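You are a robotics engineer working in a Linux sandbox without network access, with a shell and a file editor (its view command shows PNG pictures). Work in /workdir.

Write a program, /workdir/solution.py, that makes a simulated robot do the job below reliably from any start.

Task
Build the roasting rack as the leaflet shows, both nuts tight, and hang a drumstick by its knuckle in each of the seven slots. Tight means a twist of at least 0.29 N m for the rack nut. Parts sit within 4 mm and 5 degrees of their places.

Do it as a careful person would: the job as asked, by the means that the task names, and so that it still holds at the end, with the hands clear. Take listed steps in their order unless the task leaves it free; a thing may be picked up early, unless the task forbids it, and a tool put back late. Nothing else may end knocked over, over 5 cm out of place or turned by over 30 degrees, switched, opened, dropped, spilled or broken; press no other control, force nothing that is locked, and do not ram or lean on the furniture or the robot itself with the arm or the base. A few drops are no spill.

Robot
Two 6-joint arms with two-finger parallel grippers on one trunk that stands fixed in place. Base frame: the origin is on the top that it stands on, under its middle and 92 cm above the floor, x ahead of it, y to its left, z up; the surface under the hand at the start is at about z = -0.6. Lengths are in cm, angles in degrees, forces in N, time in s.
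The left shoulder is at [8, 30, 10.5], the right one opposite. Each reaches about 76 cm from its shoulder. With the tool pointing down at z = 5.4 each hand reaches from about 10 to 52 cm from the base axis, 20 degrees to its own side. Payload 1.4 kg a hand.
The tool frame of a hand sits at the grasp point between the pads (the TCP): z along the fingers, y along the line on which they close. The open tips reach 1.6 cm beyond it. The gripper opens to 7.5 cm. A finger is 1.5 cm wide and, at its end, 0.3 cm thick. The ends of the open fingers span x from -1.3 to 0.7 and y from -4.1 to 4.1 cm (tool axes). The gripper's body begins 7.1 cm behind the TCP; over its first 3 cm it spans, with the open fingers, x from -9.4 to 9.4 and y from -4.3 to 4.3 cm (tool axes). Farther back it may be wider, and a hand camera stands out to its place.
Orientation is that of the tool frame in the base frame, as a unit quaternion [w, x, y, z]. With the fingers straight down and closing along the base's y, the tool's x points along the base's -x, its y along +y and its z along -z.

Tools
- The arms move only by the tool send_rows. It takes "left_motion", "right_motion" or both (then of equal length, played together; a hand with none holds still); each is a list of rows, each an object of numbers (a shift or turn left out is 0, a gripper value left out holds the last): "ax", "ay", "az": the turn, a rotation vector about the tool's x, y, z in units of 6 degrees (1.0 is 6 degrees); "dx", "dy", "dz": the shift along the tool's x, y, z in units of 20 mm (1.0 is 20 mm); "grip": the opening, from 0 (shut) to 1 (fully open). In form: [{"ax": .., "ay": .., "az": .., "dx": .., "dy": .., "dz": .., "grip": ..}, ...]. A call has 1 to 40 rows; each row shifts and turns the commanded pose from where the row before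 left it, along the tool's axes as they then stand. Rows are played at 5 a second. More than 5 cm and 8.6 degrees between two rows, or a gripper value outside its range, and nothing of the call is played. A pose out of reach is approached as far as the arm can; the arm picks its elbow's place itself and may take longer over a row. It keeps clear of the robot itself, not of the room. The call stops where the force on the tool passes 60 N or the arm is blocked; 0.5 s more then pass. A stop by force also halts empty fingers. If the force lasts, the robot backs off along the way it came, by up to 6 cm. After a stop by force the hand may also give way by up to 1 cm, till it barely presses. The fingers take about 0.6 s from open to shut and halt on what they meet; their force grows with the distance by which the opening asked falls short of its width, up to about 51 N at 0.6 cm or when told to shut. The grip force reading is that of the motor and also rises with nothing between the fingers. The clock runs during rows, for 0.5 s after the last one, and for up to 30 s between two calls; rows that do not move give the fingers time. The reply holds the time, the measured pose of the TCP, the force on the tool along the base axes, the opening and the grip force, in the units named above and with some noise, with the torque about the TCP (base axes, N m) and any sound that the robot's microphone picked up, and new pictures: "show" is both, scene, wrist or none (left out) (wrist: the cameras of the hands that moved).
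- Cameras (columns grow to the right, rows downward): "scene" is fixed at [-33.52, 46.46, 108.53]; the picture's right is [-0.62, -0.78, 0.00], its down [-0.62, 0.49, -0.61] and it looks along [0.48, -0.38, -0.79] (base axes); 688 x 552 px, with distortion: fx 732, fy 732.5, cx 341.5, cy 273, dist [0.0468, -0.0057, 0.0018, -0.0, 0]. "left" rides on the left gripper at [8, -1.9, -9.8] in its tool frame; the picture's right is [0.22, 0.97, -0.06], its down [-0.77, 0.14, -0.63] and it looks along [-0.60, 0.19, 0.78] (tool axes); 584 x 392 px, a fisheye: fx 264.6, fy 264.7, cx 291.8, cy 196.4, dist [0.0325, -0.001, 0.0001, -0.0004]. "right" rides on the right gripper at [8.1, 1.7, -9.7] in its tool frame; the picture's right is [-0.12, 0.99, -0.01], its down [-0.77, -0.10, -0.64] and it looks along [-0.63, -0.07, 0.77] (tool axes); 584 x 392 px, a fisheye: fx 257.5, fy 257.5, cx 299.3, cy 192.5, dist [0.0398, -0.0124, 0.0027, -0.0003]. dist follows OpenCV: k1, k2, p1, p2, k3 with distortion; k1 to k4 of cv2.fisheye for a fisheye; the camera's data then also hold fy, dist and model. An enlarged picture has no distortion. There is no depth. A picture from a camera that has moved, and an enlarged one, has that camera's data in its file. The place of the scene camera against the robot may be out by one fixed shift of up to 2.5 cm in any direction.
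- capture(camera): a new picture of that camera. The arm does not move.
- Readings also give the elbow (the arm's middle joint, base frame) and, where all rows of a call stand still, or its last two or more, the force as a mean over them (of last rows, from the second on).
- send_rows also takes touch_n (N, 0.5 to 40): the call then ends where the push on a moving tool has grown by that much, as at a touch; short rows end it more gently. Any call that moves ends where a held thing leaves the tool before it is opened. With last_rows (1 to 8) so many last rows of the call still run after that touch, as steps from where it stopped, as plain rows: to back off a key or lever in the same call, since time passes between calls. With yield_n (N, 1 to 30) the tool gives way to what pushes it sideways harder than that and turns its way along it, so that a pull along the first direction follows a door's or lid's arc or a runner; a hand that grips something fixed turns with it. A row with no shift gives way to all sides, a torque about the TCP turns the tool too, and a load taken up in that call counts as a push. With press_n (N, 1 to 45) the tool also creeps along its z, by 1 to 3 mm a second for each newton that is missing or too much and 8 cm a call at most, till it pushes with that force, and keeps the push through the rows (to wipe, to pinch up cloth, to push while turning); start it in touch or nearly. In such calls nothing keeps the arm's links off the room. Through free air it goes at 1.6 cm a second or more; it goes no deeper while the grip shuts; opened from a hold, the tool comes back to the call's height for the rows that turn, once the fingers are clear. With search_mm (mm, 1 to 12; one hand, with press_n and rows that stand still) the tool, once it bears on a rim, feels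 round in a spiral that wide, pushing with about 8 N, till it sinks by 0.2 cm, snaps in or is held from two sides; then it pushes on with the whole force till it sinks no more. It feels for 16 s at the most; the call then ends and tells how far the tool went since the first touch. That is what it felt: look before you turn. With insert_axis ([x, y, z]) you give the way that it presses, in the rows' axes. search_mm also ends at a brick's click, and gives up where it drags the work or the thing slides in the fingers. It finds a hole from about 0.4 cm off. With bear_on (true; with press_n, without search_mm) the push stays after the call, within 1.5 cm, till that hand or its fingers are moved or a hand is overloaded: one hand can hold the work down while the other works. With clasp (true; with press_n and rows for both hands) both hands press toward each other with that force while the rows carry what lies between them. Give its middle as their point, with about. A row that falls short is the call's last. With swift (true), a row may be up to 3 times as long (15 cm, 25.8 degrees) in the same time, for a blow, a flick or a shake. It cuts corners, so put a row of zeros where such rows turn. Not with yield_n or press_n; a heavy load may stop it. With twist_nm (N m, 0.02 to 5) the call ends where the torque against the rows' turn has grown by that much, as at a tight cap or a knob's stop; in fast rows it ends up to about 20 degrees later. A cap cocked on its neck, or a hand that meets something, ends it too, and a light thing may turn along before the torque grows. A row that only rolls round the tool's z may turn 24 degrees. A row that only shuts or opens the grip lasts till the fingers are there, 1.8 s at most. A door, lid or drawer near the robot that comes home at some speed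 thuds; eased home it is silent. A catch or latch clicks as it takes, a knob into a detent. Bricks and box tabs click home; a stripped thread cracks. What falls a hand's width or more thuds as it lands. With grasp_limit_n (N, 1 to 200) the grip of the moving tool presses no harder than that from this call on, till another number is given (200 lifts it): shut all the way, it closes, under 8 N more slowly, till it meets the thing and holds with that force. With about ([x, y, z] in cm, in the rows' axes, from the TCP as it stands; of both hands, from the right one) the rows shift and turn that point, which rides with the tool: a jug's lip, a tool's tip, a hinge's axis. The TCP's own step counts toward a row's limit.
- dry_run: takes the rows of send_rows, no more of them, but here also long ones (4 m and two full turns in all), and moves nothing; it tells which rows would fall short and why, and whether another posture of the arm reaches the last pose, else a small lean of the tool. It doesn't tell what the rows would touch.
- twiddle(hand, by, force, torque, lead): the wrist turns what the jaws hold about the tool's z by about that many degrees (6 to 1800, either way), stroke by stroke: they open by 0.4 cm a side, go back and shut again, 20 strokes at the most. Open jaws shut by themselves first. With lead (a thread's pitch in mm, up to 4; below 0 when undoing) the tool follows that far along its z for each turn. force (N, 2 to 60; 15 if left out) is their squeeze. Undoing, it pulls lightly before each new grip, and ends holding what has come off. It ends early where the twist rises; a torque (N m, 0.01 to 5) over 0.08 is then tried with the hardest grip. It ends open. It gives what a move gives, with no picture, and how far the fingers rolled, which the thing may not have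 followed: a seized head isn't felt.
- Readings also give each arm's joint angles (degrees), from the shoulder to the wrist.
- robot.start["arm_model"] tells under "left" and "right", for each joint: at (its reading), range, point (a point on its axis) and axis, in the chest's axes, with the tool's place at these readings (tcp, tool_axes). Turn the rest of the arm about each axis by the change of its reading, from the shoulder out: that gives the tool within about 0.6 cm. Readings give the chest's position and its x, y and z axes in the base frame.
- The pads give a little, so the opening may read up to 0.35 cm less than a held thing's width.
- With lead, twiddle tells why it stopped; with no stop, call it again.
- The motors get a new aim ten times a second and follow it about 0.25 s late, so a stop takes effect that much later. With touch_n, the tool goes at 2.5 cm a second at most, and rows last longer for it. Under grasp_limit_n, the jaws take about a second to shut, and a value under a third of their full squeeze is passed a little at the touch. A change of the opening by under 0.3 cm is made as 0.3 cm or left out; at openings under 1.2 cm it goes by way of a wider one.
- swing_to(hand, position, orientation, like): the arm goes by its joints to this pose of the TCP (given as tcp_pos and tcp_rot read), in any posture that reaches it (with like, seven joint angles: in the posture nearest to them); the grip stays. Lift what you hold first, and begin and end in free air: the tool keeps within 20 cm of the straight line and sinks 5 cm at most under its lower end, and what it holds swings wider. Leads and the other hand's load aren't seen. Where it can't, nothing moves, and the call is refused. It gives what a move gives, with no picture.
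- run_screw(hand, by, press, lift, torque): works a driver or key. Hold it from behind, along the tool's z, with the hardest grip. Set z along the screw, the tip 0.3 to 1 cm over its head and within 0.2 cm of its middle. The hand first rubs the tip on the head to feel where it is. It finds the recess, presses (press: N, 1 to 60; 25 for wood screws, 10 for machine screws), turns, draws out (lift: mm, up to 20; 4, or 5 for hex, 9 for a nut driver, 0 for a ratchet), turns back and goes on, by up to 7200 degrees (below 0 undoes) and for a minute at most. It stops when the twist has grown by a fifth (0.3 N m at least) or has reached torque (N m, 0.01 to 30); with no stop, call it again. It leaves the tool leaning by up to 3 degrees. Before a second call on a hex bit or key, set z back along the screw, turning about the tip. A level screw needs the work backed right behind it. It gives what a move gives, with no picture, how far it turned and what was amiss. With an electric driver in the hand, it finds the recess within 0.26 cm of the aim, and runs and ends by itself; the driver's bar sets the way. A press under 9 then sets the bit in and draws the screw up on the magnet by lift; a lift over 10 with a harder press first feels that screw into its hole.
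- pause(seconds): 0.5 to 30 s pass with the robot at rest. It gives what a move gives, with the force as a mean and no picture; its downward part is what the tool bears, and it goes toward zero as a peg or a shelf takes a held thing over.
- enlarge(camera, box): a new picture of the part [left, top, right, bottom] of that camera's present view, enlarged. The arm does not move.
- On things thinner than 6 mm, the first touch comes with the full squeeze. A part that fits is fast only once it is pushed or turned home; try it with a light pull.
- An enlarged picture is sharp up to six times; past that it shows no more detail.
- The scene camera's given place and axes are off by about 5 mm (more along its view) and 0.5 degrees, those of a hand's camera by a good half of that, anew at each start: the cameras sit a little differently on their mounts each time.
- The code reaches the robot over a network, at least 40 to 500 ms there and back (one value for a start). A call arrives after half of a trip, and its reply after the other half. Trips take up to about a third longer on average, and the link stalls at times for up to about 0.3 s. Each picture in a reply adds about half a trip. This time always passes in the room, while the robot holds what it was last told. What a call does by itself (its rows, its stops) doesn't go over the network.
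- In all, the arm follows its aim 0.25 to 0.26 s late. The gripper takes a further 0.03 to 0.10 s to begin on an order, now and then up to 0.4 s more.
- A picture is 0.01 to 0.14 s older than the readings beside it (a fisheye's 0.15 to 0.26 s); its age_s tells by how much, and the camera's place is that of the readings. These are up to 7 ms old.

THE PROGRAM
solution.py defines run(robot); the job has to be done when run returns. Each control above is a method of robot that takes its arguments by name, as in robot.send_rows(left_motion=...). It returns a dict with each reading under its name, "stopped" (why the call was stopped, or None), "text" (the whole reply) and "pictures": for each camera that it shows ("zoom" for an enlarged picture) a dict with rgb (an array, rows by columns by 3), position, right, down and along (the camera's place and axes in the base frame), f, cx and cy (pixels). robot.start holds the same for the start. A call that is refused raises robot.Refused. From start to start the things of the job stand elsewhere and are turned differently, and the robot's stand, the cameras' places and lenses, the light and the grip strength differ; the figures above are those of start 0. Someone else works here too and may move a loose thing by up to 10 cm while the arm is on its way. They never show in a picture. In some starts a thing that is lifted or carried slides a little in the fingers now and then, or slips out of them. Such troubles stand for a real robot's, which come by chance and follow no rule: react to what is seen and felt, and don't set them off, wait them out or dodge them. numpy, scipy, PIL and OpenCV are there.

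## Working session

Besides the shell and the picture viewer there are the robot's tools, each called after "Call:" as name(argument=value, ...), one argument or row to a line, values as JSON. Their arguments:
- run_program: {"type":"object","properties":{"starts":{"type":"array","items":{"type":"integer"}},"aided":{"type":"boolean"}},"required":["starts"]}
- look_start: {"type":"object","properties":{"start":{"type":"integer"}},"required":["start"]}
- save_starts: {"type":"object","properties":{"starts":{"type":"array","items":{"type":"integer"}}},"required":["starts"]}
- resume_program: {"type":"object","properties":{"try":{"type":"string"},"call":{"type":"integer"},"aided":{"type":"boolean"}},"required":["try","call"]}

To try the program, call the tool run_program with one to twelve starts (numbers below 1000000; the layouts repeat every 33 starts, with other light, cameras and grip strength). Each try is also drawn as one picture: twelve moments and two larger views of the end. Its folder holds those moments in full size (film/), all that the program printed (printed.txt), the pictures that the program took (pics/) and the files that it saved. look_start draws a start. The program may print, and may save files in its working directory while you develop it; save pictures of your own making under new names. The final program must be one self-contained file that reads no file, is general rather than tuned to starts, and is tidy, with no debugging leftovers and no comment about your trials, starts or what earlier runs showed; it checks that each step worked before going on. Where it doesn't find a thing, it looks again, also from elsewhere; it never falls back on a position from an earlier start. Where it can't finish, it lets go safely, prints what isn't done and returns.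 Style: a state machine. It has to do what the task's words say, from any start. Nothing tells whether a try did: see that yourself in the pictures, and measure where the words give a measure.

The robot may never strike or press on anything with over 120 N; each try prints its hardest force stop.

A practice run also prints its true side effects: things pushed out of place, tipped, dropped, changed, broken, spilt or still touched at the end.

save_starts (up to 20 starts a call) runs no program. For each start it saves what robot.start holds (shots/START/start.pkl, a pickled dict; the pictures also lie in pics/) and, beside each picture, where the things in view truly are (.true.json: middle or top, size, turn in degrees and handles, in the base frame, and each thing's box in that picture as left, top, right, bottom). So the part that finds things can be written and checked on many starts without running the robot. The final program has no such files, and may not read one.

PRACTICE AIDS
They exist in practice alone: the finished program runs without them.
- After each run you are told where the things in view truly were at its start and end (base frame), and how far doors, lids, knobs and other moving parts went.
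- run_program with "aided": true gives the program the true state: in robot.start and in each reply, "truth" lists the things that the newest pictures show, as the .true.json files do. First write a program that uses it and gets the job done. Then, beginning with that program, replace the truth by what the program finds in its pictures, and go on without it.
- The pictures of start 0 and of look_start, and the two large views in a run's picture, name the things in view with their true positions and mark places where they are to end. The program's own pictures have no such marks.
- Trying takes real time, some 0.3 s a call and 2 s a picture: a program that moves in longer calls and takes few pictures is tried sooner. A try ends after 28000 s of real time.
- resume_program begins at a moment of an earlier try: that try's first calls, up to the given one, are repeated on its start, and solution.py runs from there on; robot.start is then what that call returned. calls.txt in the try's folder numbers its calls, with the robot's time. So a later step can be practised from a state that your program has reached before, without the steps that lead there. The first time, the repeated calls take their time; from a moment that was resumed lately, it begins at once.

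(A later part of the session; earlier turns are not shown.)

```bash
cd /workdir && cat src/job.py
```

```text
# ----------------------------------------------------------------- handling
SQUEEZE, EMPTY = {"post": 200, "rail": 200, "nut": 25, "knuckle": 2, "drumstick": 4}, 0.5
LOOSE_PINCH, CARRYING_PINCH = 2.8, 5.5
ENDS, RAIL_TOP, STUD_TOP = (SOCKET_X, -SOCKET_X), SOCKET_FLOOR + POST_SHOULDER + RAIL_THICKNESS, SOCKET_FLOOR + POST_LENGTH
# How far a part may be from where it is thought to be: as it lies, in the fingers, and in the rack.
LYING = {"post": (0.25, 0.25, 0.02, 0.1, 0.1, 8), "rail": (0.25, 0.25, 0.03, 0.1, 0.1, 1), "nut": (0.25, 0.25, 0.02, 0, 0, 0),
         "drumstick": (0.25, 0.25, 0.05, 0.5, 0.5, 3)}
HELD = {"post": (0.06, 0.04, 0.06, 0.3, 0.7, 0.3), "rail": (0.1, 0.05, 0.1, 0.5, 2, 0.5), "nut": (0.08, 0.05, 0.08, 0.5, 2, 0.5),
        "drumstick": (0.2, 0.05, 0.2, 3, 6, 0), "knuckle": (0.06, 0.03, 0.06, 0.5, 1, 0.5)}
BUILT = {"tray": (0.2, 0.2, 0.01, 0, 0, 0.7), "post": (0.15, 0.15, 0.1, 0.5, 0.5, 1), "rail": (0.25, 0.25, 0.02, 0.4, 0.4, 1),
         "nut": (0.15, 0.15, 0.06, 0, 0, 0), "drumstick": (0.2, 0.2, 0.03, 1, 1, 0)}


class Lost(Trouble):
    def __init__(self, part):
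        super().__init__(f"the {part.kind} is not where it was")
        self.part = part


class Hands:
    """Looking at, taking and setting down parts."""

    def __init__(self, robot):
        self.calibration = Calibration(robot.start)
        self.arms = [Arm(robot, hand, self.calibration) for hand in SIDE]
        self.arms[0].other, self.arms[1].other = self.arms[::-1]
        self.room = Room(self.arms)
        self.tray = self.rail = self.scale = None
        self.grippy, self.firm_pinch = False, 4.5

    def holder(self):
        return next((arm for arm in self.arms if arm.load), None)

    def park(self, arm):
        if norm(arm.rest - arm.aim) > 1:
            arm.sweep(self.room.route(arm, arm.rest))

    def travel(self, arm, q):
        self.park(arm.other)
        arm.sweep(self.room.route(arm, q))

    def go_to(self, arm, target):
        self.travel(arm, arm.nearest(target[None])[0])

    def inspect(self, points, side, reach, margin):
        """A wide and an enlarged picture of some points, from about that side, by the hand that can take them best."""
        target = np.reshape(points, (-1, 3)).mean(0)
        choices = [c for arm in self.arms for c in self.room.viewpoints(arm, target, side, reach)]
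        if not choices:
            return []
        _, arm, q = min(choices, key=lambda c: c[0])
        self.travel(arm, q)
        return [arm.glance(), arm.look(points, margin)]

    def move_rack(self, change):
        for part in self.room.parts:
            if part.seat is not None:
                part.T = change @ part.T

    def track(self, part, views, spread, centre=None, shape=None, guess=None):
        """Find a part anew near its place; with the tray or the fitted rail, the whole rack goes along."""
        guess = part.T if guess is None else guess
        frame = pose(p=corners_of(part.shape(), guess, self.scale).mean(0) if centre is None else centre)
        if part is self.rail:
            covers = [p.corners() for p in self.room.fitted("nut") + self.room.fitted("drumstick")]
            views = [view.without(covers) for view in views]
        fit = refit(OUTLINES[shape or part.shape()], views, guess, self.scale, frame, spread)
        taken = any(norm((other.T - fit.T)[:3, 3]) < 0.8 for other in self.room.all(part.kind) if other is not part)
        if taken or fit.support < max(0.6 - 0.05 * part.unseen, 0.45):
            part.unseen += 1
            raise Lost(part)
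        if part.seat == 0:
            level = [pose(turn(Z, heading(T[:3, 0])), T[:3, 3] * (1, 1, 0)) for T in (fit.T, part.T)]
            self.move_rack(level[0] @ inv(level[1]))
        part.T = fit.T

    def grips(self, arm):
        """Whether the fingers stand as far apart as what they should hold is wide."""
        return -0.35 < arm.opening - WIDTHS[arm.by] * self.scale < 0.3

    def check_hold(self, arm, views):
        """Find the hand's load anew in its pictures; a knuckle, which may show poorly, keeps its last place if need be."""
        tool, knuckle = arm.tool(), arm.by == "knuckle"
        fit = refit(OUTLINES[arm.by], [view.carried(tool) for view in views], tool @ (arm.hold if knuckle else arm.grasped),
                    self.scale, tool @ pose(p=0.7 * Z), HELD[arm.by], (5, 1, 5, 1, 5, 1))
        if not self.grips(arm) or fit.support <= 0.45 and not knuckle:
            raise Trouble(f"the {arm.by} is not in the fingers as it should be")
        if fit.support > 0.45:
            arm.hold = inv(tool) @ fit.T

    def check_swing(self, arm, views):
        """Find how a drumstick hangs from its knuckle; tells whether it shows well."""
        if not self.grips(arm):
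            raise Trouble("the knuckle is not in the fingers as it should be")
        tool, views = arm.tool(), self.past_rack(views)
        T = swung(views[0], tool @ pose(p=(-0.1, 0, 0.75)), self.scale)
        pivot = T @ pose(p=KNUCKLE_MIDDLE * self.scale * Z)
        for _ in range(2):
            fit = Fit(OUTLINES["drumstick"], views, T, self.scale, pivot, HELD["drumstick"])
            T = fit.T
        show(fit, fit.guess)
        arm.hold = inv(tool) @ (T if fit.support > 0.4 else dangle(tool, arm.grasped))
        return fit.support > 0.4

    def past_rack(self, views, but=None):
        """The views without what the fitted rail and the hanging drumsticks, but for a given one, hide below it."""
        covers = [corners_of(p.kind, p.T, self.scale * np.array([1.1, 1.1, 1])) for p in self.room.fitted("drumstick") if p is not but]
        return [view.without(covers + [p.corners() for p in self.room.fitted("rail")], self.rail.T[2, 3] - 0.1) for view in views]

    def past_load(self, arm, views):
        """The views without what the hand's load hides in them."""
        return [view.without([corners_of(arm.load.kind, view.tool @ arm.hold, self.scale)]) for view in views]

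    def close_in(self, plan):
        """Look at a part from close by, and bring the open fingers round it."""
        arm, part, spread = plan.arm, plan.part, LYING[plan.part.kind]
        expected = part.points()
        view = arm.look(part.corners(), 3)
        self.track(part, self.past_rack([view]) if part.seat is None else [view], np.maximum(spread, (0, 0, 2 * view.doubt, 0, 0, 0)))
        if norm(part.points() - expected).max() > 1.2:
            raise Trouble(f"the {part.kind} has moved")
        if part.kind == "rail":
            arm.slide(shifted(part.T @ plan.grasp, 1.7 * Z))
            self.track(part, [arm.glance()], spread)
            arm.creep(shifted(part.T @ plan.grasp, 1.7 * Z))
        elif norm(part.points() - expected).max() > 0.4:
            arm.slide(before(part, part.T @ plan.grasp))
        arm.slide(part.T @ plan.grasp, 0.7)

    def close_in_on_rail(self, plan):
        """Bring the open fingers round a hanging knuckle by stages, measuring it against the rail at each."""
        arm, part, rail = plan.arm, plan.part, self.rail
        for height in (1.7, 0.4):
            views, on_rail = [arm.glance(), arm.look(part.T[:3, 3], 4)], inv(rail.T) @ part.T
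            self.track(rail, views, np.maximum(BUILT["rail"], (0, 0, 0.1, 0, 0, 0)), part.T[:3, 3])
            part.T = rail.T @ pose(p=on_rail[:3, 3] * (1, 1, 0))
            self.track(part, views[1:], (0.08, 0.08, 0, 0, 0, 0))
            arm.slide(shifted(part.T @ plan.grasp, height * Z), 0.5)
            arm.creep(shifted(part.T @ plan.grasp, height * Z), within=0.12)

    def seize(self, plan, by):
        """Take hold of a part; the pads centre it and draw it square."""
        arm, part = plan.arm, plan.part
        P('fetch', by, part.T[:3, 3], arm.hand, float(plan.merit), 'z', (part.T @ plan.grasp)[:3, 2])
        arm.grip(SPANS[by] * self.scale)
        self.go_to(arm, before(part, part.T @ plan.grasp))
        (self.close_in_on_rail if part.shape() == "knuckle" else self.close_in)(plan)
        arm.creep(part.T @ plan.grasp)
        P('miss', (inv(part.T @ plan.grasp) @ arm.tool())[:3, 3], arm.force, 'sag', arm.sag)
        if part.kind == "drumstick":
            arm.pinch(WIDTHS[by] * self.scale, SQUEEZE[by] if part.seat is None else CARRYING_PINCH)
        else:
            arm.grip(0, SQUEEZE[by] if part.seat is None else 10)
        P('open', arm.opening - WIDTHS[by] * self.scale, arm.grip_force)
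        off, arm.by = inv(arm.tool()) @ part.T @ plan.grasp, by
        arm.hold = arm.grasped = pose(turn(turn_of(off) * Y), off[:3, 3] * (1, 0, 1)) @ inv(plan.grasp)
        if not self.grips(arm):
            raise Trouble(f"the fingers have missed the {by}")

    def fetch(self, plan, by):
        """Take a part and lift it; a drumstick is first raised in a light pinch, in which its knuckle can turn."""
        self.seize(plan, by)
        arm, plan.arm.load = plan.arm, plan.part
        plan.part.homes.append(plan.part.T)
        rises = raising(self.room, plan.part, by)
        arm.lift = shifted(arm.tool(), np.vstack([rises, rises[-1] + np.outer(np.arange(1, 8), 0.6 * Z)]))
        if len(rises) > 1:
            arm.follow(arm.lift[1:-7], give=60)
        if by == "knuckle":
            arm.grip(0, LOOSE_PINCH if self.grippy else self.firm_pinch)
        arm.follow(arm.lift[-7:], give=60)

    def let_go(self, arm, part, place):
        """Take the push off, open the fingers and draw back from a part, which should then rest at this place."""
        part.T = place
        arm.send([arm.q])
        arm.grip((HANGING_SPAN if arm.by == "knuckle" else SPANS[arm.by]) * self.scale, 5 if part.kind == "drumstick" else 200)
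        arm.load = None
        arm.slide(before(part, arm.tool()), 0.7, give=40)

    def put_back(self, arm):
        self.go_to(arm, arm.lift[-1])
        arm.follow(arm.lift[::-1], give=60)
        self.let_go(arm, arm.load, arm.load.homes[-1])

    def lose(self, part):
        if part in self.room.parts:
            self.room.parts.remove(part)
            self.room.missing.append(part)
            part.seat, part.turns, part.twists = 0 if part is self.tray else None, 0, []

    def enter(self, arm, meeting, measure, lookouts, points, press, depth):
        """Press these points of the load on a rim, at the measured place and then round it, till they sink in so deep.

        meeting() is the load's pose on the rim, and the lookouts are poses in its frame; measure(views) finds the rim anew."""
        def aim(height, aside=0):
            return shifted(meeting(), height * Z + aside) @ inv(arm.hold)

        def misses():
            return apply(arm.tool() @ arm.hold, points) - apply(meeting(), points)

        def sight():
            return [arm.glance(), arm.look([apply(T, points) for T in (meeting(), arm.tool() @ arm.hold)], 3)]

        def line_up():
            """Hover over the rim; tells whether the load stays clear of it, which it may not if it has slid in the fingers."""
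            views = []
            for lookout in lookouts:
                self.go_to(arm, meeting() @ lookout @ inv(arm.hold))
                views += sight()
            self.check_hold(arm, views)
            measure(self.past_load(arm, views))
            arm.slide(aim(0.6), 0.4)
            for _ in range(3):
                arm.creep(aim(0.4), apply(arm.hold, points), 0.06)
                measure(self.past_load(arm, sight()))
                P('above', misses().ravel(), 'sag', arm.sag)
                if misses()[:, 2].min() > 0.62:
                    return False
                if norm(misses()[:, :2]).max() < 0.1:
                    break
            if norm(misses()[:, :2]).max() > 0.45:
                raise Trouble(f"the {arm.load.kind} does not get over its place")
            return True

        def sinks(aside, radii):
            arm.bear(aim(-0.2, aside), press - 0.2)
            for radius in radii:
                if radius:
                    arm.circle(aim(-0.2, aside), radius, press - 0.2)
                P('circled' if radius else 'below', misses().ravel(), arm.force)
                if misses()[:, 2].mean() < -0.8 * depth:
                    arm.follow([aim(-press, aside)] * 2)
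                    P('pushed', misses().ravel(), arm.force)
                if misses()[:, 2].max() < -depth:
                    return True
            return False

        def pecks(spot):
            arm.slide(aim(0.6, spot), 0.3)
            arm.creep(aim(0.4, spot), apply(arm.hold, points), 0.07, 3)
            P('peck', spot, misses().ravel())
            return sinks(spot, (0, 0.3))

        for reach in (0.25, 0.4, 0.17, 0.3):
            spots = ring(reach, 6, 0)[[0, 3, 1, 4, 2, 5]] @ turn(Z, self.room.random.uniform(0, 360))
            if not line_up():
                arm.grasped, arm.sag = arm.hold, np.zeros(6)
            elif sinks(0, (0, 0.25, 0.4, 0.6)) or any(map(pecks, spots)):
                return
            arm.grasped = shifted(arm.grasped, -max(misses()[:, 2].min() - 0.1, 0) * arm.tool()[2, :3])
            arm.slide(aim(2), 0.5, give=40)
            arm.hold = arm.grasped
        raise Trouble(f"the {arm.load.kind} does not go in")


# ------------------------------------------------------------------ the job
# Angles of the right arm from which its camera looks over the counter; the left arm mirrors them.
SURVEY = np.array([(3, -8, 82, 84, 0, 0), (22, -12, 84, 86, -25, 60), (8, -5, 79, 86, 20, -100), (20, -12, 88, 76, 0, 20),
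                   (30, 0, 74, 86, -25, 110), (38, 5, 69, 86, 25, -50), (48, 15, 59, 76, -10, 30), (55, -5, 83, 82, -30, -20),
                   (50, 12, 62, 86, 10, -112), (65, 12, 64, 86, -25, 85)], float)
COUNTS = {"rail": 1, "drumstick": 7, "post": 2, "nut": 2}
SINKING_PER_TURN, FREE_TURNS = 0.085, 4.5
MOST_TROUBLES, MOST_SEARCHES = 30, 6


class Job(Hands):
    """The state machine: each state is a method that returns the name of the next one."""

    def __init__(self, robot):
        super().__init__(robot)
        self.mirages, self.troubles = [], []
        self.part, self.searches, self.refusal = None, 0, robot.Refused
        self.straight = self.checked = False

    def run(self):
        state = "rise"
        while state:
            P('STATE', state); self.state = state; checkpoint(state, self)
            try:
                state = getattr(self, state)()
            except (Trouble, self.refusal) as trouble:
                print(f"{state}: {trouble}")
                P('TROUBLE', state, trouble)
                self.troubles.append(trouble)
                state = "recover" if len(self.troubles) < MOST_TROUBLES else "finish"

    # Finding the parts
    def rise(self):
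        """Lift the hands to where their cameras can look over the counter."""
        shares = np.arange(1, 11) / 10
        self.arms[0].grip(1.1)
        for arm in self.arms:
            T = arm.tool()
            pitches = turn(unit(np.cross(T[:3, 3] - foot(arm.hand), Z)), 35 * shares)
            arm.send(arm.nearest(pose(pitches @ T[:3, :3], T[:3, 3] + np.outer(shares, Z) * (25 - T[2, 3]))))
< truncated lines 299-661 >
... P('rocked', (arm.tool() - tool)[:3, 3] @ self.tray.T[:3, :3], arm.force)
        self.let_go(arm, rail, rail.T)
        self.move_rack(pose(p=upright))
        self.straight = abs(self.rack_lean()) < 0.25
        return "choose"

    def rack_lean(self):
        """How far the rail stands behind the sockets, as seen from the front."""
        views = [view for x in (-9, 9) for view in self.inspect(self.tray.at(x, 0, 10)[:3, 3], Z - 0.7 * X, 24, 11)]
        self.track(self.rail, views, BUILT["rail"])
        fit = refit(OUTLINES["tray"], [view.without([self.rail.corners()]) for view in views], self.tray.T, self.scale,
                    pose(p=self.tray.T[:3, 3]), BUILT["tray"])
        P('lean', (inv(fit.T) @ self.rail.T)[:2, 3], turn_of(inv(fit.T) @ self.rail.T), fit.support, fit.T[:2, 3])
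        return np.clip((inv(fit.T) @ self.rail.T)[1, 3], -0.5, 0.5) if fit.support > 0.5 else -0.1

    # Hanging the drumsticks
    def hang_drumstick(self):
        """Share the loose drumsticks out among the free slots, and hang one in the first open row."""
        rail, slots, arm = self.rail, self.free_seats("drumstick", SLOTS), self.holder()
        row = [slot for slot in slots if slot[1] == slots[0][1]]
        ways = {(arm, slot): hanging_ways(self.room, arm, rail, slot) for arm in self.arms for slot in slots}
        if arm:
            slot = max(row, key=lambda slot: ways[arm, slot][2].max())
        else:
            table = [plan_drumstick(self.room, part, slots, ways) for part in self.room.loose("drumstick")]
            under_rack = [plan for plans in table for plan in plans if self.in_tray(plan.part.at(0, 0, -5)[:3, 3])]
            plan = best(plan for plan in under_rack or share_out(table, [1.1 if slot in row else 1 for slot in slots]) if plan.goal in row)
            if not plan.part.upright() and self.ease(plan, lambda: plan_drumstick(self.room, plan.part, [plan.goal], ways)[0], -0.1):
                return "choose"
            arm, _, slot = self.take(plan, "knuckle")
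        tool, views = self.bring_upright(arm, slot)
        self.track(rail, self.past_load(arm, views), BUILT["rail"], knuckle_spot(rail, slot, 0, 0))
        arm.slide(self.over_slot(arm, tool, slot, *HANGING_WAY[1]), 0.7)
        views = self.sight_knuckle(arm)
        self.check_hold(arm, views)
        self.track(rail, self.past_load(arm, views), BUILT["rail"], knuckle_spot(rail, slot, 0, 0))
        # Fingertips that brush the rail shake the hanging drumsticks out of their slots, so they stay above it.
        up = max(0.35 - lowest_tip(inv(rail.T) @ self.over_slot(arm, tool, slot, 0, 0), HANGING_SPAN), 0.3) / self.scale
        arm.creep(self.over_slot(arm, tool, slot, HANGING_WAY[1][0], up + 0.2))
        arm.slide(self.over_slot(arm, tool, slot, 0, up + 0.2), 0.4)
        self.set_down_knuckle(arm, tool, slot, up)
        return "choose"

    def bring_upright(self, arm, slot):
        """Bring the drumstick before its slot; gives the tool's turn at which it hangs straight, and pictures from there.

        Where it sticks at a slant that the hand can't make up for, the hand leans till the weight turns it between the pads."""
        yaw, lean, merit = hanging_ways(self.room, arm, self.rail, slot)
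        lag, reached = 0, None
        for _ in range(9):
            views = self.sight_knuckle(arm)
            clear = self.check_swing(arm, views)
            if clear and reached is None and apply(arm.hold, KNUCKLE_MIDDLE * self.scale * Z)[2] > TIP - 0.22:
                self.put_back(arm)
                raise Trouble("the knuckle has slid to the fingertips")
            straight = lean_of(arm.hold[:3, 2])
            lag, amiss = max(lag, abs(straight - lean_of(arm.tool()[2, :3]))), abs(lean - straight)
            self.grippy |= clear and lag > 3.3 * self.firm_pinch
            k = np.argmax(merit - amiss / 150 - 0.7 * (amiss > 3) + (0.25 if clear else -0.25) * (yaw == reached)
                          + self.room.whim(arm.load, len(merit)) / 3)
            tool = plumb(yaw[k], arm.hold[:3, 2])
            P('upright', float(straight), 'slant', float(straight - lean_of(arm.tool()[2, :3])), 'tilt', float(arm.hold[1, 2]), 'way', float(yaw[k]), lean[k], float(merit[k]), arm.grip_force, apply(arm.hold, KNUCKLE_MIDDLE * self.scale * Z))
            if amiss[k] > 3:
                self.lean_over(arm, lean[k] + math.copysign(lag, lean[k] - straight))
                lag, reached = 0, None
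            elif clear and yaw[k] == reached:
                return tool, views
            else:
                # With the camera on the rail's side, the meat shows only from higher up and farther out.
                hidden = np.clip(-slot[1] * tool[:3, 0] @ self.rail.T[:3, 1], 0, 1)
                arm.squeeze, reached = max(self.firm_pinch, CARRYING_PINCH), yaw[k]
                self.go_to(arm, self.over_slot(arm, tool, slot, *HANGING_WAY[0] + hidden * np.array([0.9, 3.1 + max(straight, 0) / 10])))
        raise Trouble("the drumstick does not hang straight")

    def lean_over(self, arm, lean):
        """Go to the nearest pose in free air in which the hand leans so far."""
        for spread in (0.3, 0.6, 1, 1, 1.5, 1.5):
            tool, aside = arm.tool(), self.room.random.normal(0, spread, (1000, 4))
            q, _ = self.room.roomy(arm, leaning(heading(tool[:3, 1]) - 90 + 120 * aside[:, 3], lean, tool[:3, 3] + 15 * aside[:, :3], TIP))
            if len(q):
                return self.travel(arm, q[effort(q, arm.aim).argmin()])
        raise Trouble("there is no room to lean the hand")

    def over_slot(self, arm, tool, slot, out, up):
        """The pose, turned like this tool, that puts the held knuckle so far out of its slot and above the rail.
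        It allows for the knuckle's slipping toward the camera's side as the fingers open."""
        spot = knuckle_spot(self.rail, slot, out - 0.08 * slot[1] * tool[:3, 0] @ self.rail.T[:3, 1], up)
        return shifted(tool, spot - apply(tool @ arm.hold, KNUCKLE_MIDDLE * self.scale * Z))

    @staticmethod
    def sight_knuckle(arm):
        return [arm.glance(), arm.look((arm.tool() @ arm.hold)[:3, 3] - Z, 4)]

    def set_down_knuckle(self, arm, tool, slot, up):
        """Let a knuckle drop into its slot; it skids outward the more, the higher and the more tilted the hand holds it."""
        part, out = arm.load, max(-0.14 * (up - 0.3) - 0.3 * abs(tool[2, 1]), -0.22)
        arm.creep(self.over_slot(arm, tool, slot, out, up), within=0.12, tries=3)
        self.check_hold(arm, self.sight_knuckle(arm))
        arm.creep(self.over_slot(arm, tool, slot, out, up), within=0.17, tries=2)
        P('held', arm.opening, float(up), 'tip', float(lowest_tip(inv(self.rail.T) @ arm.tool(), arm.opening)), apply(arm.hold, KNUCKLE_MIDDLE * self.scale * Z), 'at', apply(inv(self.rail.T), (arm.tool() @ arm.hold)[:3, 3]) / self.scale - (slot[0], 0, 0))
        if norm((self.over_slot(arm, arm.tool(), slot, out, up) - arm.tool())[:3, 3] * (1, 1, 0.6)) > 0.5:
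            arm.slide(self.over_slot(arm, tool, slot, *HANGING_WAY[0]), 0.5)
            raise Trouble("the drumstick does not go into its slot")
        part.seat = slot
        self.let_go(arm, part, self.place_of(part))
        self.track(part, [arm.look(part.T[:3, 3], 4)], BUILT["drumstick"])
        P('hung', slot, apply(inv(self.rail.T), part.T[:3, 3]) / self.scale - (slot[0], 0, 0))

    def place_of(self, drumstick):
        return self.rail.at(drumstick.seat[0], drumstick.seat[1] * HANGING_PLACE, 0)

    def misfit(self, drumstick):
        """The farthest that a hanging drumstick's knuckle or middle is off its place, or the one out of plumb with the other."""
        off, slant = (drumstick.T - self.place_of(drumstick))[:2, 3], DRUMSTICK_MIDDLE * self.scale * drumstick.T[:2, 2]
        return norm([off, off + slant, slant]).max()

    def askew(self):
        """The hanging drumsticks that are worth setting down anew; the more often one has been, the less reserve is asked."""
        return [p for p in self.room.fitted("drumstick") if self.misfit(p) > TOLERANCE - 0.09 + 0.003 * p.reseats ** 3]

    def reseat_drumstick(self):
        """Lift a drumstick that hangs askew just off the rail, and set it down at its place."""
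        part = self.askew()[0]
        part.T, part.reseats = pose(self.rail.T, part.T[:3, 3]), part.reseats + 1
        plan = best(plan_reseat(self.room, arm, self.rail, part) for arm in self.arms)
        arm, _, slot = self.take(plan, "knuckle")
        self.seize(plan, "knuckle")
        arm.grip(0, CARRYING_PINCH)
        tool = arm.tool()
        arm.follow([shifted(tool, 0.3 * Z)])
        arm.creep(self.over_slot(arm, tool, slot, 0, 0.25))
        P('reheld', arm.opening - WIDTHS['knuckle'] * self.scale, arm.grip_force, 'tip', float(lowest_tip(inv(self.rail.T) @ tool, arm.opening)), apply(arm.hold, KNUCKLE_MIDDLE * self.scale * Z), 'at', apply(inv(self.rail.T), (arm.tool() @ arm.hold)[:3, 3]) / self.scale - (slot[0], 0, 0))
        self.let_go(arm, part, self.place_of(part))
        return "check"

    # Checking, recovering and ending
    def check(self):
        """Look over the rack from several sides, and find each of its topmost parts anew."""
        topped = self.rail.seat is not None
        base, height = (self.rail, RAIL_TOP) if topped else (self.tray, RAIL_TOP / 2)
        views = [view for x in (-9, 9) for side in (-0.6 * X, 0.2 * X)
                 for view in self.inspect(self.tray.at(x, 0, height)[:3, 3], Z + side, 22, 9)]
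        if not self.find_rack(base, views):
            self.lose(self.tray if self.room.fitted("nut") else base)
            return "choose"
        for part in self.room.fitted("nut") + self.room.fitted("drumstick") if topped else self.room.fitted("post"):
            if not self.find_fitted(part, views):
                self.lose(part)
            P('seen', part.kind, part.seat, (inv(base.T) @ part.T)[:3, 3] / self.scale)
            if part.kind == "post" and part.T[2, 3] > SOCKET_FLOOR + 0.3:
                part.seat = None
            if part.kind == "nut" and part.seat and norm((part.T - base.at(part.seat, 0, 0))[:2, 3]) > 0.7:
                part.seat, part.turns, part.twists = None, 0, []
            if part.tight() and (inv(base.T) @ part.T)[2, 3] > 0.3:
                part.twists = []
                raise Trouble("a nut is stuck above the rail")
        self.checked = True
        return "choose"

    def find_rack(self, base, views):
        """Find the tray or the fitted rail at its place or, if the rack has slid, anywhere in the views."""
        def guesses():
            yield base.T
            for T in level_matches(views, OUTLINES[base.kind], pose(p=base.T[2, 3] * Z), self.scale, 1):
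                yield T @ pose(turn(Z, 180 * (T[:3, 0] @ base.T[:3, 0] < 0)))

        for guess in guesses():
            with contextlib.suppress(Lost):
                self.track(base, views, BUILT[base.kind], guess=guess)
                return True
        return False

    def find_fitted(self, part, views):
        """Find a part of the rack in these views or, where it seems gone, in closer ones from other sides."""
        for look in range(3):
            if look:
                views = self.look_round(part.corners().mean(0), 16, 5 if part.kind != "post" else 9)
            with contextlib.suppress(Lost):
                self.track(part, best_views(views, part.corners()), np.maximum(BUILT[part.kind], (0, 0, 0.2, 0, 0, 0)))
                if part.kind == "drumstick":
                    self.find_slant(part, views)
                return True
        return False

    def find_slant(self, part, views):
        """Find how a drumstick's meat hangs under its knuckle, if it shows."""
        plumb_line = pose(p=part.T[:3, 3])
        fit = Fit(OUTLINES["drumstick"], self.past_rack(views, part), plumb_line, self.scale, plumb_line, (0.1, 0.1, 0.05, 4, 4, 0))
        part.T = fit.T if fit.support > 0.45 else plumb_line
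        P('slant', part.seat, (inv(self.place_of(part)) @ part.T)[:2, 3], np.degrees(-part.T[:2, 2] @ self.rail.T[:2, :2]), fit.support, float(self.misfit(part)))

    def recover(self):
        """Note what is lost, open empty hands, draw up from what they are close to, and put back what will not go in."""
        if self.tray is None:
            return "survey" if len(self.troubles) < 3 else "finish"
        lost, barred = (getattr(self.troubles[-1], name, None) for name in ("part", "arm"))
        if barred:
            self.room.note_refusal(barred)
            with contextlib.suppress(Trouble):
                barred.back_out()
        if lost and lost.seat is None:
            self.mirages.append(lost.T[:3, 3])
            self.lose(lost)
        if self.part:
            self.part.failures += 1
        for arm in self.arms:
            if arm.load:
                arm.wait(4)
                if arm.opening < EMPTY:
                    if arm.by == "knuckle":
                        self.grippy, self.firm_pinch = False, min(self.firm_pinch + 1.2, 8)
                    arm.load.T = arm.tool()
                    self.lose(arm.load)
                    arm.load = None
            if not arm.load and arm.span == 0:
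                arm.grip(min(arm.opening + 1.6, FULL_OPENING))
            lacking = 2 - self.room.clearance(arm, arm.q[None])[0]
            if lacking > 0 and not arm.dangling:
                with contextlib.suppress(Trouble):
                    arm.slide(shifted(arm.tool(), max(lacking, 4) * Z), 0.7, give=60)
        arm = self.holder()
        if arm and (arm.load.failures % 3 == 2 and arm.by != "post" or arm.by == "drumstick" or not self.grips(arm)):
            self.put_back(arm)
        elif not arm and self.part and self.part.seat is None and self.part.failures % 3 == 2:
            self.lose(self.part)
        return "check" if any(part and part.seat is not None for part in (lost, self.part)) else "choose"

    def in_order(self, part):
        if part.seat is None:
            return False
        return part.tight() if part.kind == "nut" else part.kind != "drumstick" or self.misfit(part) <= TOLERANCE

    def finish(self):
        """Set down what is still held, take the hands clear and tell what isn't done."""
        for arm in self.arms:
            with contextlib.suppress(Trouble):
                if arm.load:
                    self.put_back(arm)
                if self.tray:
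                    self.park(arm)
        placed = collections.Counter(p.kind for p in self.room.parts if self.in_order(p))
        left = [f"{count - placed[kind]} of {count} {kind}(s)" for kind, count in COUNTS.items() if placed[kind] < count]
        left += ["the last check"] * (not left and (not self.checked or bool(self.room.missing)))
        print("Not done: " + ", ".join(left) if left else "Done: the rack is built and loaded.")


def run(robot):
    Job(robot).run()
```

```bash
cd /workdir && sed -n 298,662p src/job.py
```

```text
            arm.send(arm.nearest(pose(pitches @ T[:3, :3], T[:3, 3] + np.outer(shares, Z) * (25 - T[2, 3]))))
            arm.grip(1.1)
            arm.sweep([self.outlooks(arm)[0]])
        return "survey"

    @staticmethod
    def outlooks(arm):
        return SURVEY * np.where([1, 0, 0, 0, 1, 1], -SIDE[arm.hand], 1)

    def scan(self):
        views = []
        for arm in self.arms[::-1]:
            for q in self.outlooks(arm) + self.room.random.normal(0, 3 * min(self.searches, 2), SURVEY.shape) * (1, 0, 0, 0, 0, 0):
                arm.sweep([q])
                views.append(arm.picture(*WIDE))
            arm.sweep([self.outlooks(arm)[0]])
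        return views

    def survey(self):
        """Calibrate the arms on the counter, and find the parts and the tall things around them."""
        views = self.calibration.learn(self.scan())
        tray = max(find_tray(views), key=lambda f: f.merit, default=None)
        if tray is None or tray.support < 0.7:
            self.searches += 1
            return "survey" if self.searches < 3 else "finish"
        self.scale, self.tray = tray.scale, Part("tray", tray.T, tray.scale)
        self.tray.seat = 0
        self.room.parts.append(self.tray)
        self.room.missing = [Part(kind, self.tray.at(0, 14, 0), self.scale) for kind, count in COUNTS.items() for _ in range(count)]
        self.rail = self.room.missing[0]
        self.adopt(views, "rail")
        self.adopt(views, "drumstick")
        self.room.chart(views)
        self.room.fence()
        self.room.choose_rests()
        views += self.look_round(self.tray.at(0, 14, 6)[:3, 3])
        self.adopt(views, "post")
        self.adopt(views, "nut")
        for part in self.room.missing:
            part.T = [part, *self.room.all(part.kind)][-1].T
        return "choose"

    def look_round(self, centre, reach=32, margin=17):
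        sides = turn(Z, self.room.random.uniform(0, 120) + np.arange(3) * 120) @ (0.6, 0, 1)
        return [view for side in sides for view in self.inspect(centre, side, reach, margin)]

    def adopt(self, views, kind, near=None):
        """Give the missing parts of a kind the best free places at which the views show one; strayed ones are sought near a point."""
        def credit(fit):
            place = fit.T[:3, 3]
            doubt = 0.1 * sum(norm(place - mirage) < 1.5 for mirage in self.mirages)
            if kind in ("post", "nut"):
                doubt += 0.006 * max(min(norm(place[:2] - part.T[:2, 3]) for part in wanted) - 15, 0)
            if near is not None:
                doubt += norm((place - near)[:2]) > 25 or self.room.to_surroundings(place[None], 0)[0] < 0.3
            return fit.merit - doubt

        wanted = [p for p in self.room.missing if p.kind == kind]
        if kind == "tray":
            fits = [f for f in find_tray(views) if abs(f.scale / self.scale - 1) < 0.015 and norm((f.T - self.tray.T)[:3, 3]) < 12]
        else:
            fallen = near is not None and (kind != "drumstick" or self.searches > 2 or any(p.homes for p in wanted))
            fits = find(views, kind, self.scale, COUNTS[kind] + 5, fallen)
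        for fit in sorted(fits, key=credit, reverse=True): P('cand', kind, fit.T[:3, 3], fit.T[:3, 2], float(fit.merit), fit.support, float(credit(fit)))
        for fit in sorted([f for f in fits if f.support > 0.55 and credit(f) > 0.25], key=credit, reverse=True):
            if wanted and (kind == "tray" or self.room.overlap(wanted[0], fit.T, [self.tray] * (fit.support > 0.8)) < 0.45):
                part = wanted.pop(0)
                if kind == "tray":
                    self.move_rack(fit.T @ inv(part.T))
                part.T = fit.T
                if kind in ("post", "nut") and part.upright():
                    part.T[2, 3] = self.floor_under(part.T[:3, 3])
                self.room.missing.remove(part)
                self.room.parts.append(part)
                P('adopt', kind, fit.T[:3, 3], fit.T[:3, 2], float(fit.merit), fit.support)
        self.room.fence()

    def in_tray(self, point):
        return (abs(apply(inv(self.tray.T), point)[:2]) < TRAY_HALF * self.scale).all()

    def floor_under(self, point):
        """The height of what a thing stands on: the tray, the parts' board or the counter."""
        return self.scale * (TRAY_FLOOR if self.in_tray(point) else BOARD * (point[2] > 0.25))

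    def search(self):
        """Look for a missing part: where it was last, then at ever other places round the tray."""
        part, self.searches = self.room.missing[0], self.searches + 1
        if self.searches > MOST_SEARCHES:
            return "finish"
        places = [self.tray.at(*spot, 0) for spot in ((22, 6), (-22, 6), (0, 14), (0, -8))]
        places = [part.T, *sorted(places, key=lambda T: norm((T - part.T)[:2, 3])), part.T]
        centre = places[self.searches - 1][:3, 3] * (1, 1, 0) + 3 * Z
        views = self.look_round(centre)
        if part.kind != "drumstick" or not self.find_hanging(part, views):
            self.adopt(self.past_rack(views), part.kind, centre)
        if part not in self.room.missing:
            self.searches = 0
        return "choose"

    def find_hanging(self, part, views):
        """Tell whether a missing drumstick has come to hang in a free slot."""
        for part.seat in self.free_seats("drumstick", SLOTS) if self.straight else []:
            fit = confirm(views, "knuckle", self.place_of(part), self.scale, (0.3, 0.3, 0.1, 1, 1, 0))
            P('hanging?', part.seat, fit.support)
            if fit.support > 0.68:
                part.T = fit.T
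                self.room.missing.remove(part)
                self.room.parts.append(part)
                return True
        part.seat = None
        return False

    def choose(self):
        """The leaflet's next step."""
        if self.room.missing:
            return "search"
        if self.room.loose("post"):
            return "stand_post"
        if self.room.loose("rail"):
            return "lay_rail"
        if not all(nut.tight() for nut in self.room.all("nut")):
            return "fit_nut"
        if not self.straight:
            return "straighten_rack"
        if self.room.loose("drumstick"):
            return "hang_drumstick"
        if not self.checked:
            return "check"
        return "reseat_drumstick" if self.askew() else "finish"

    def candidates(self, kind):
        """The arms and the parts among which to choose: just the one that is held, if there is one."""
        if self.holder() and self.holder().load.kind != kind:
            self.put_back(self.holder())
        return ([self.holder()], [self.holder().load]) if self.holder() else (self.arms, self.room.loose(kind))

    def free_seats(self, kind, seats):
        return [seat for seat in seats if seat not in [p.seat for p in self.room.all(kind)]]

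    def take(self, plan, by):
        """Settle on a plan and get its part into the hand, unless it is in the rack."""
        self.part, self.checked = plan.part, False
        if plan.merit < HOPELESS:
            self.mirages.append(plan.part.T[:3, 3])
            raise Trouble(f"no hand can move the {plan.part.kind}")
        if not plan.arm.load and plan.part.seat is None:
            self.fetch(plan, by)
        return plan.arm, plan.part, plan.goal

    def ease(self, plan, replan, enough):
        """Where a plan's merit is not enough, carry its part to where replan() does better; tells whether it did."""
        part, start, onward = plan.part, plan.part.T, []
        if plan.merit > enough or self.holder() or part.seat is not None or part.shifts > 3:
            return False
        stops = stopovers(self.room, part, self.tray)
        for part.T in stops:
            onward.append(replan().merit)
        part.T, better = start, np.greater(onward, plan.merit + 0.25)
        if not better.any():
            return False
        worth = (np.interp(onward, (-13, -8, -1, enough + 0.6), (-3.5, -1.5, -1, enough + 0.6)) - 0.03 * norm((stops - self.tray.T)[:, :2, 3]))[better]
        carry = best(plan_carry(self.room, arm, part, stops[better], 4, worth - worth.max()) for arm in self.arms)
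        P('ease', part.kind, float(plan.merit), float(max(onward)), float(carry.merit), carry.goal[:3, 3], carry.goal[:3, 2])
        if carry.merit < max(plan.merit, HOPELESS):
            return False
        arm, _, stop = self.take(carry, part.kind)
        part.shifts += 1
        self.go_to(arm, shifted(stop, 4 * Z) @ inv(arm.hold))
        self.check_hold(arm, [arm.glance()])
        arm.slide(shifted(stop, -0.3 * Z) @ inv(arm.hold), 0.5)
        self.let_go(arm, part, stop)
        return True

    # Building the rack
    def stand_post(self):
        tray, depth, (arms, posts) = self.tray, SOCKET_TOP - SOCKET_FLOOR, self.candidates("post")

        def plan_for(post, x):
            goals = tray.at(x, 0, SOCKET_FLOOR) @ pose(turn(Z, range(0, 360, 90)))
            return best(plan_carry(self.room, arm, post, goals, 5) for arm in arms)

        plan = best(share_out([[plan_for(post, x) for x in self.free_seats("post", ENDS)] for post in posts]))
        seat = inv(tray.T) @ plan.goal
        end = math.copysign(SOCKET_X, seat[0, 3])
        if self.ease(plan, lambda: plan_for(plan.part, end), -0.3):
            return "choose"
        arm, post, _ = self.take(plan, "post")

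        def over_floor(height):
            return shifted(tray.T @ seat, height * self.scale * Z)

        def short():
            return (arm.tool() @ arm.hold - over_floor(0))[2, 3]

        self.enter(arm, lambda: over_floor(depth), lambda views: self.track(tray, views, BUILT["tray"], over_floor(depth)[:3, 3]),
                   pose(p=np.outer((4.5, 2.5), Z)), [(0, 0, 0)], 1.1, 0.63)
        arm.slide(over_floor(-1.1) @ inv(arm.hold), 0.4)
        if short() > 0.3:
            arm.circle(over_floor(short() - 0.2) @ inv(arm.hold), 0.3, 1.1)
            arm.slide(over_floor(-1.1) @ inv(arm.hold), 0.4)
        P('home', (inv(over_floor(0)) @ arm.tool() @ arm.hold)[:3, 3], arm.force)
        left = short()
        if left > depth / 2:
            raise Trouble("the post does not go home")
        post.seat = end
        self.let_go(arm, post, over_floor(0))
        self.track(post, [arm.look(post.points())], BUILT["post"], post.T[:3, 3])
        return "check" if left > 0.35 else "choose"

    def lay_rail(self):
        """Lay the rail on the studs with its four slots to the front, if need be by way of a rest across the tray."""
        tray, holes, (arms, _) = self.tray, np.outer(ENDS, X * self.scale), self.candidates("rail")

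        def plan_anew():
            return best(plan_carry(self.room, arm, self.rail, tray.at(0, 0, RAIL_TOP)[None], 3.5) for arm in arms)

        plan = plan_anew()
        if self.ease(plan, plan_anew, 0.1):
            return "choose"
        arm, rail, _ = self.take(plan, "rail")
        self.enter(arm, lambda: tray.at(0, 0, STUD_TOP + RAIL_THICKNESS), lambda views: self.track(tray, views, BUILT["tray"], shape="frame"),
                   [pose(p=2 * Z)], holes, 0.9, 0.5)
        arm.slide(tray.at(0, 0, RAIL_TOP - 0.5) @ inv(arm.hold), 0.3)
        P('home', (apply(arm.tool() @ arm.hold, holes) - apply(tray.at(0, 0, RAIL_TOP), holes)).ravel(), arm.force)
        self.let_go(arm, rail, tray.at(0, 0, RAIL_TOP))
        self.track(rail, [arm.look(rail.points())], (0.2, 0.2, 0.1, 1, 1, 1))
        P('rail', (inv(tray.T) @ rail.T)[:3, 3] / self.scale, turn_of(inv(tray.T) @ rail.T))
        if norm(apply(rail.T, holes) - apply(tray.at(0, 0, RAIL_TOP), holes)).max() > 0.7:
            raise Trouble("the rail is not on both studs")
        rail.seat, rail.T = 0, tray.at(0, 0, RAIL_TOP)
        return "choose"

    def fit_nut(self):
        """Set a nut on its stud, or go on with one that is not tight yet, and turn it till it resists.

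        Where the hand that brings it leaves no room for the other to brace the rack, they may swap roles for the last turns."""
        begun = [nut for nut in self.room.fitted("nut") if not nut.tight()][:1]
        (arms, loose), ends = self.candidates("nut"), [nut.seat for nut in begun] or self.free_seats("nut", ENDS)
        ways = {(arm, end): [turning(self.room, arm, self.rail, end, lean) for lean in range(5, 36, 5)] for arm in arms for end in ends}

        def plan_for(nut, end):
            return best(plan_nut(self.room, arm, nut, ways[arm, end]) for arm in arms)

        plan = share_out([[plan_for(nut, end) for nut in begun or loose] for end in ends])[0]
        if self.ease(plan, lambda: plan_for(plan.part, plan.goal.end), 0):
            return "choose"
        arm, nut, (_, end, grasp, high, low, brace) = self.take(plan, "nut")
        P('stroke', high, low, grasp[0, 2], None if brace is None else brace[:3, 2:].T.ravel())
        turns = FREE_TURNS * self.scale - 0.5 if arm.load and brace is None else 12
        helper, (high, low) = arm.other, heading(self.rail.T[:3, 0]) + (high, low)
        if arm.load:
            self.start_nut(arm, next(p for p in self.room.all("post") if p.seat == end), high, low)
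        else:
            arm.by = "nut"
            arm.grip(SPANS["nut"] * self.scale)
            self.go_to(arm, before(nut, self.round_nut(nut, low) @ grasp))
            self.track(nut, [arm.glance(), arm.look(nut.points(), 3)], BUILT["nut"])
            arm.slide(self.round_nut(nut, low) @ grasp, 0.7)
        braced = brace is not None and nut.failures < 3 and self.brace(helper, self.rail.T @ brace)
        self.screw(arm, nut, grasp, high, low, turns, (1.0 if braced else 2.6) + 0.5 * min(len(nut.twists), 2))
        arm.grip(SPANS["nut"] * self.scale)
        if braced:
            helper.slide(shifted(helper.tool(), 3 * Z), 0.7, give=40)
            self.park(helper)
        arm.slide(before(nut, arm.tool()), give=40)
        if (nut.turns > 12 or len(nut.twists) > 9) and not nut.tight():
            raise Trouble("the nut does not get tight")
        return "check"

    def start_nut(self, arm, post, high, low):
        """Measure the stud from two sides, set the nut on it and give it a first turn."""
        nut = arm.load
        arm.hold = arm.grasped = arm.grasped @ pose(turn(Z, heading(inv(arm.grasped)[:3, 1]) - 90))

        def on_stud(yaw, height=0.0):
            return pose(turn(Z, yaw), post.at(0, 0, POST_LENGTH)[:3, 3] + height * Z)

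        def measure(views):
            if (arm.tool() @ arm.hold - on_stud(0))[2, 3] > 1.2:
                self.track(self.rail, views, BUILT["rail"], on_stud(0)[:3, 3])
                post.T = self.rail.at(post.seat, 0, SOCKET_FLOOR - RAIL_TOP)
                self.track(post, views[1::2], (0.12, 0.12, 0.05, 0, 0, 0), shape="stud")
                self.track(post, views[-1:], (0.1, 0.1, 0.01, 0, 0, 0), shape="stud")

        self.enter(arm, lambda: on_stud(high), measure, pose(turn(Z, (max(low - high, -90), 0)), 1.9 * Z), [(0, 0, 0)], 0.8, 0.28)
        arm.follow(on_stud(np.linspace(high, low, 20), -0.9) @ inv(arm.hold))
        nut.seat, nut.T, nut.turns, arm.load = post.seat, on_stud(0, -0.65), (high - low) / 360, None

    def brace(self, helper, spot):
        """Bear on the rack with a hand's fingertips, so that it can't turn with a nut; tells whether there was a way."""
        helper.grip(BRACING_SPAN)
        try:
            way = self.room.route(helper, helper.nearest(shifted(spot, 3 * Z)[None])[0])
        except Trouble:
            P('NO BRACE')
            return False
        helper.sweep(way)
        helper.glance()
        helper.slide(shifted(spot, 0.5 * Z), 0.7)
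        helper.creep(shifted(spot, 0.4 * Z), within=0.15)
        helper.bear(spot, 1.5)
        P('braced', (helper.tool() - spot)[:3, 3], helper.force)
        return True

    def round_nut(self, nut, yaw, press=0.0):
        """Frames on a fitted nut's axis, a little above the rail."""
        return pose(turn(Z, yaw), (*nut.T[:2, 3], self.rail.at(nut.seat, 0, 0.4)[2, 3] - press))

    def screw(self, arm, nut, grasp, high, low, turns, press):
        """Run a nut down by so many turns at most: lightly and fast at first, then with a firm grip, feeling the twist."""
        yaws = np.linspace(high, low, 2 + int((high - low) / 15))
        for _ in range(int(turns * 360 / (high - low))):
            arm.grip(SPANS["nut"] * self.scale)
            arm.follow(self.round_nut(nut, yaws[-2::-1]) @ grasp, swift=True)
            nut.T[2, 3] = self.rail.at(nut.seat, 0, max(0.6 - SINKING_PER_TURN * nut.turns, 0))[2, 3]
            self.track(nut, [arm.glance(), arm.look(nut.points(), 3)], BUILT["nut"])
            arm.creep(self.round_nut(nut, high) @ grasp, within=0.12)
            firm = nut.turns > FREE_TURNS * self.scale
            arm.grip(0, 200 if firm else 12)
            if not self.grips(arm):
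                raise Trouble("the fingers have missed the nut")
            nut.turns += (high - low) / 360
            if not firm:
                arm.follow(self.round_nut(nut, yaws[1:], 0.4) @ grasp, swift=True)
                arm.idle_twists.append(arm.torque[2])
                P('fast', arm.opening, arm.force, arm.torque)
            elif (twist := self.wrench(arm, nut, grasp, high, low, press)) > 0.2:
                nut.twists.append(twist)
                break

    def wrench(self, arm, nut, grasp, yaw, low, press):
        """One firm stroke that bears down on the rack; it ends where the twist, which it gives, is enough or grows no more."""
        twists = [0.0, 0.0]
        arm.slide(self.round_nut(nut, yaw, press) @ grasp, 0.5)
        while yaw > low:
            yaw = max(yaw - np.interp(max(twists[-3:]), (0.05, 0.1, 0.3), (10 if nut.twists else 24, 10, 3)), low)
            arm.follow([self.round_nut(nut, yaw, press) @ grasp] * 2, swift=True)
            twists.append(arm.torque[2] - np.median(arm.idle_twists[-30:]))
            if max(twists) < 0.06:
                arm.idle_twists.append(arm.torque[2])
            steady = np.convolve(twists, (0.5, 0.5), "valid")
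            slipping = twists[-1] < max(twists) - 0.1 or steady[-3:].max() < steady[:-3].max(initial=0) + 0.02
            if steady[-1] > TWIST_AIM or steady.max() > 0.2 and slipping:
                break
        P('wrench', float(nut.turns), np.array(twists[2:]), float(np.median(arm.idle_twists[-30:])), arm.opening, arm.force, arm.other.hand, arm.reply[arm.other.hand + '_wrist_force'])
        arm.send([arm.q])
        return steady.max()

    def straighten_rack(self):
        """Rock the rail back once, which levers the posts' feet to the front of their sockets.

        The rack then can't lean under the front row, whose drumsticks would glide out of slots that slope."""
        rail, back = self.rail, self.tray.T[:3, 1]
        rail.shifts, upright = rail.shifts + 1, -self.rack_lean() * back
        plan = best(plan_carry(self.room, arm, rail, shifted(rail.T, upright + back)[None], 0) for arm in self.arms)
        self.straight = plan.merit < HOPELESS or rail.shifts > 3
        if self.straight:
            return "choose"
        arm, _, _ = self.take(plan, "rail")
        self.seize(plan, "rail")
        tool = arm.tool()
        for way in (0.9, 0.1):
            arm.slide(shifted(tool, upright + way * back), 0.15)
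            P('rocked', (arm.tool() - tool)[:3, 3] @ self.tray.T[:3, :3], arm.force)
        self.let_go(arm, rail, rail.T)
```

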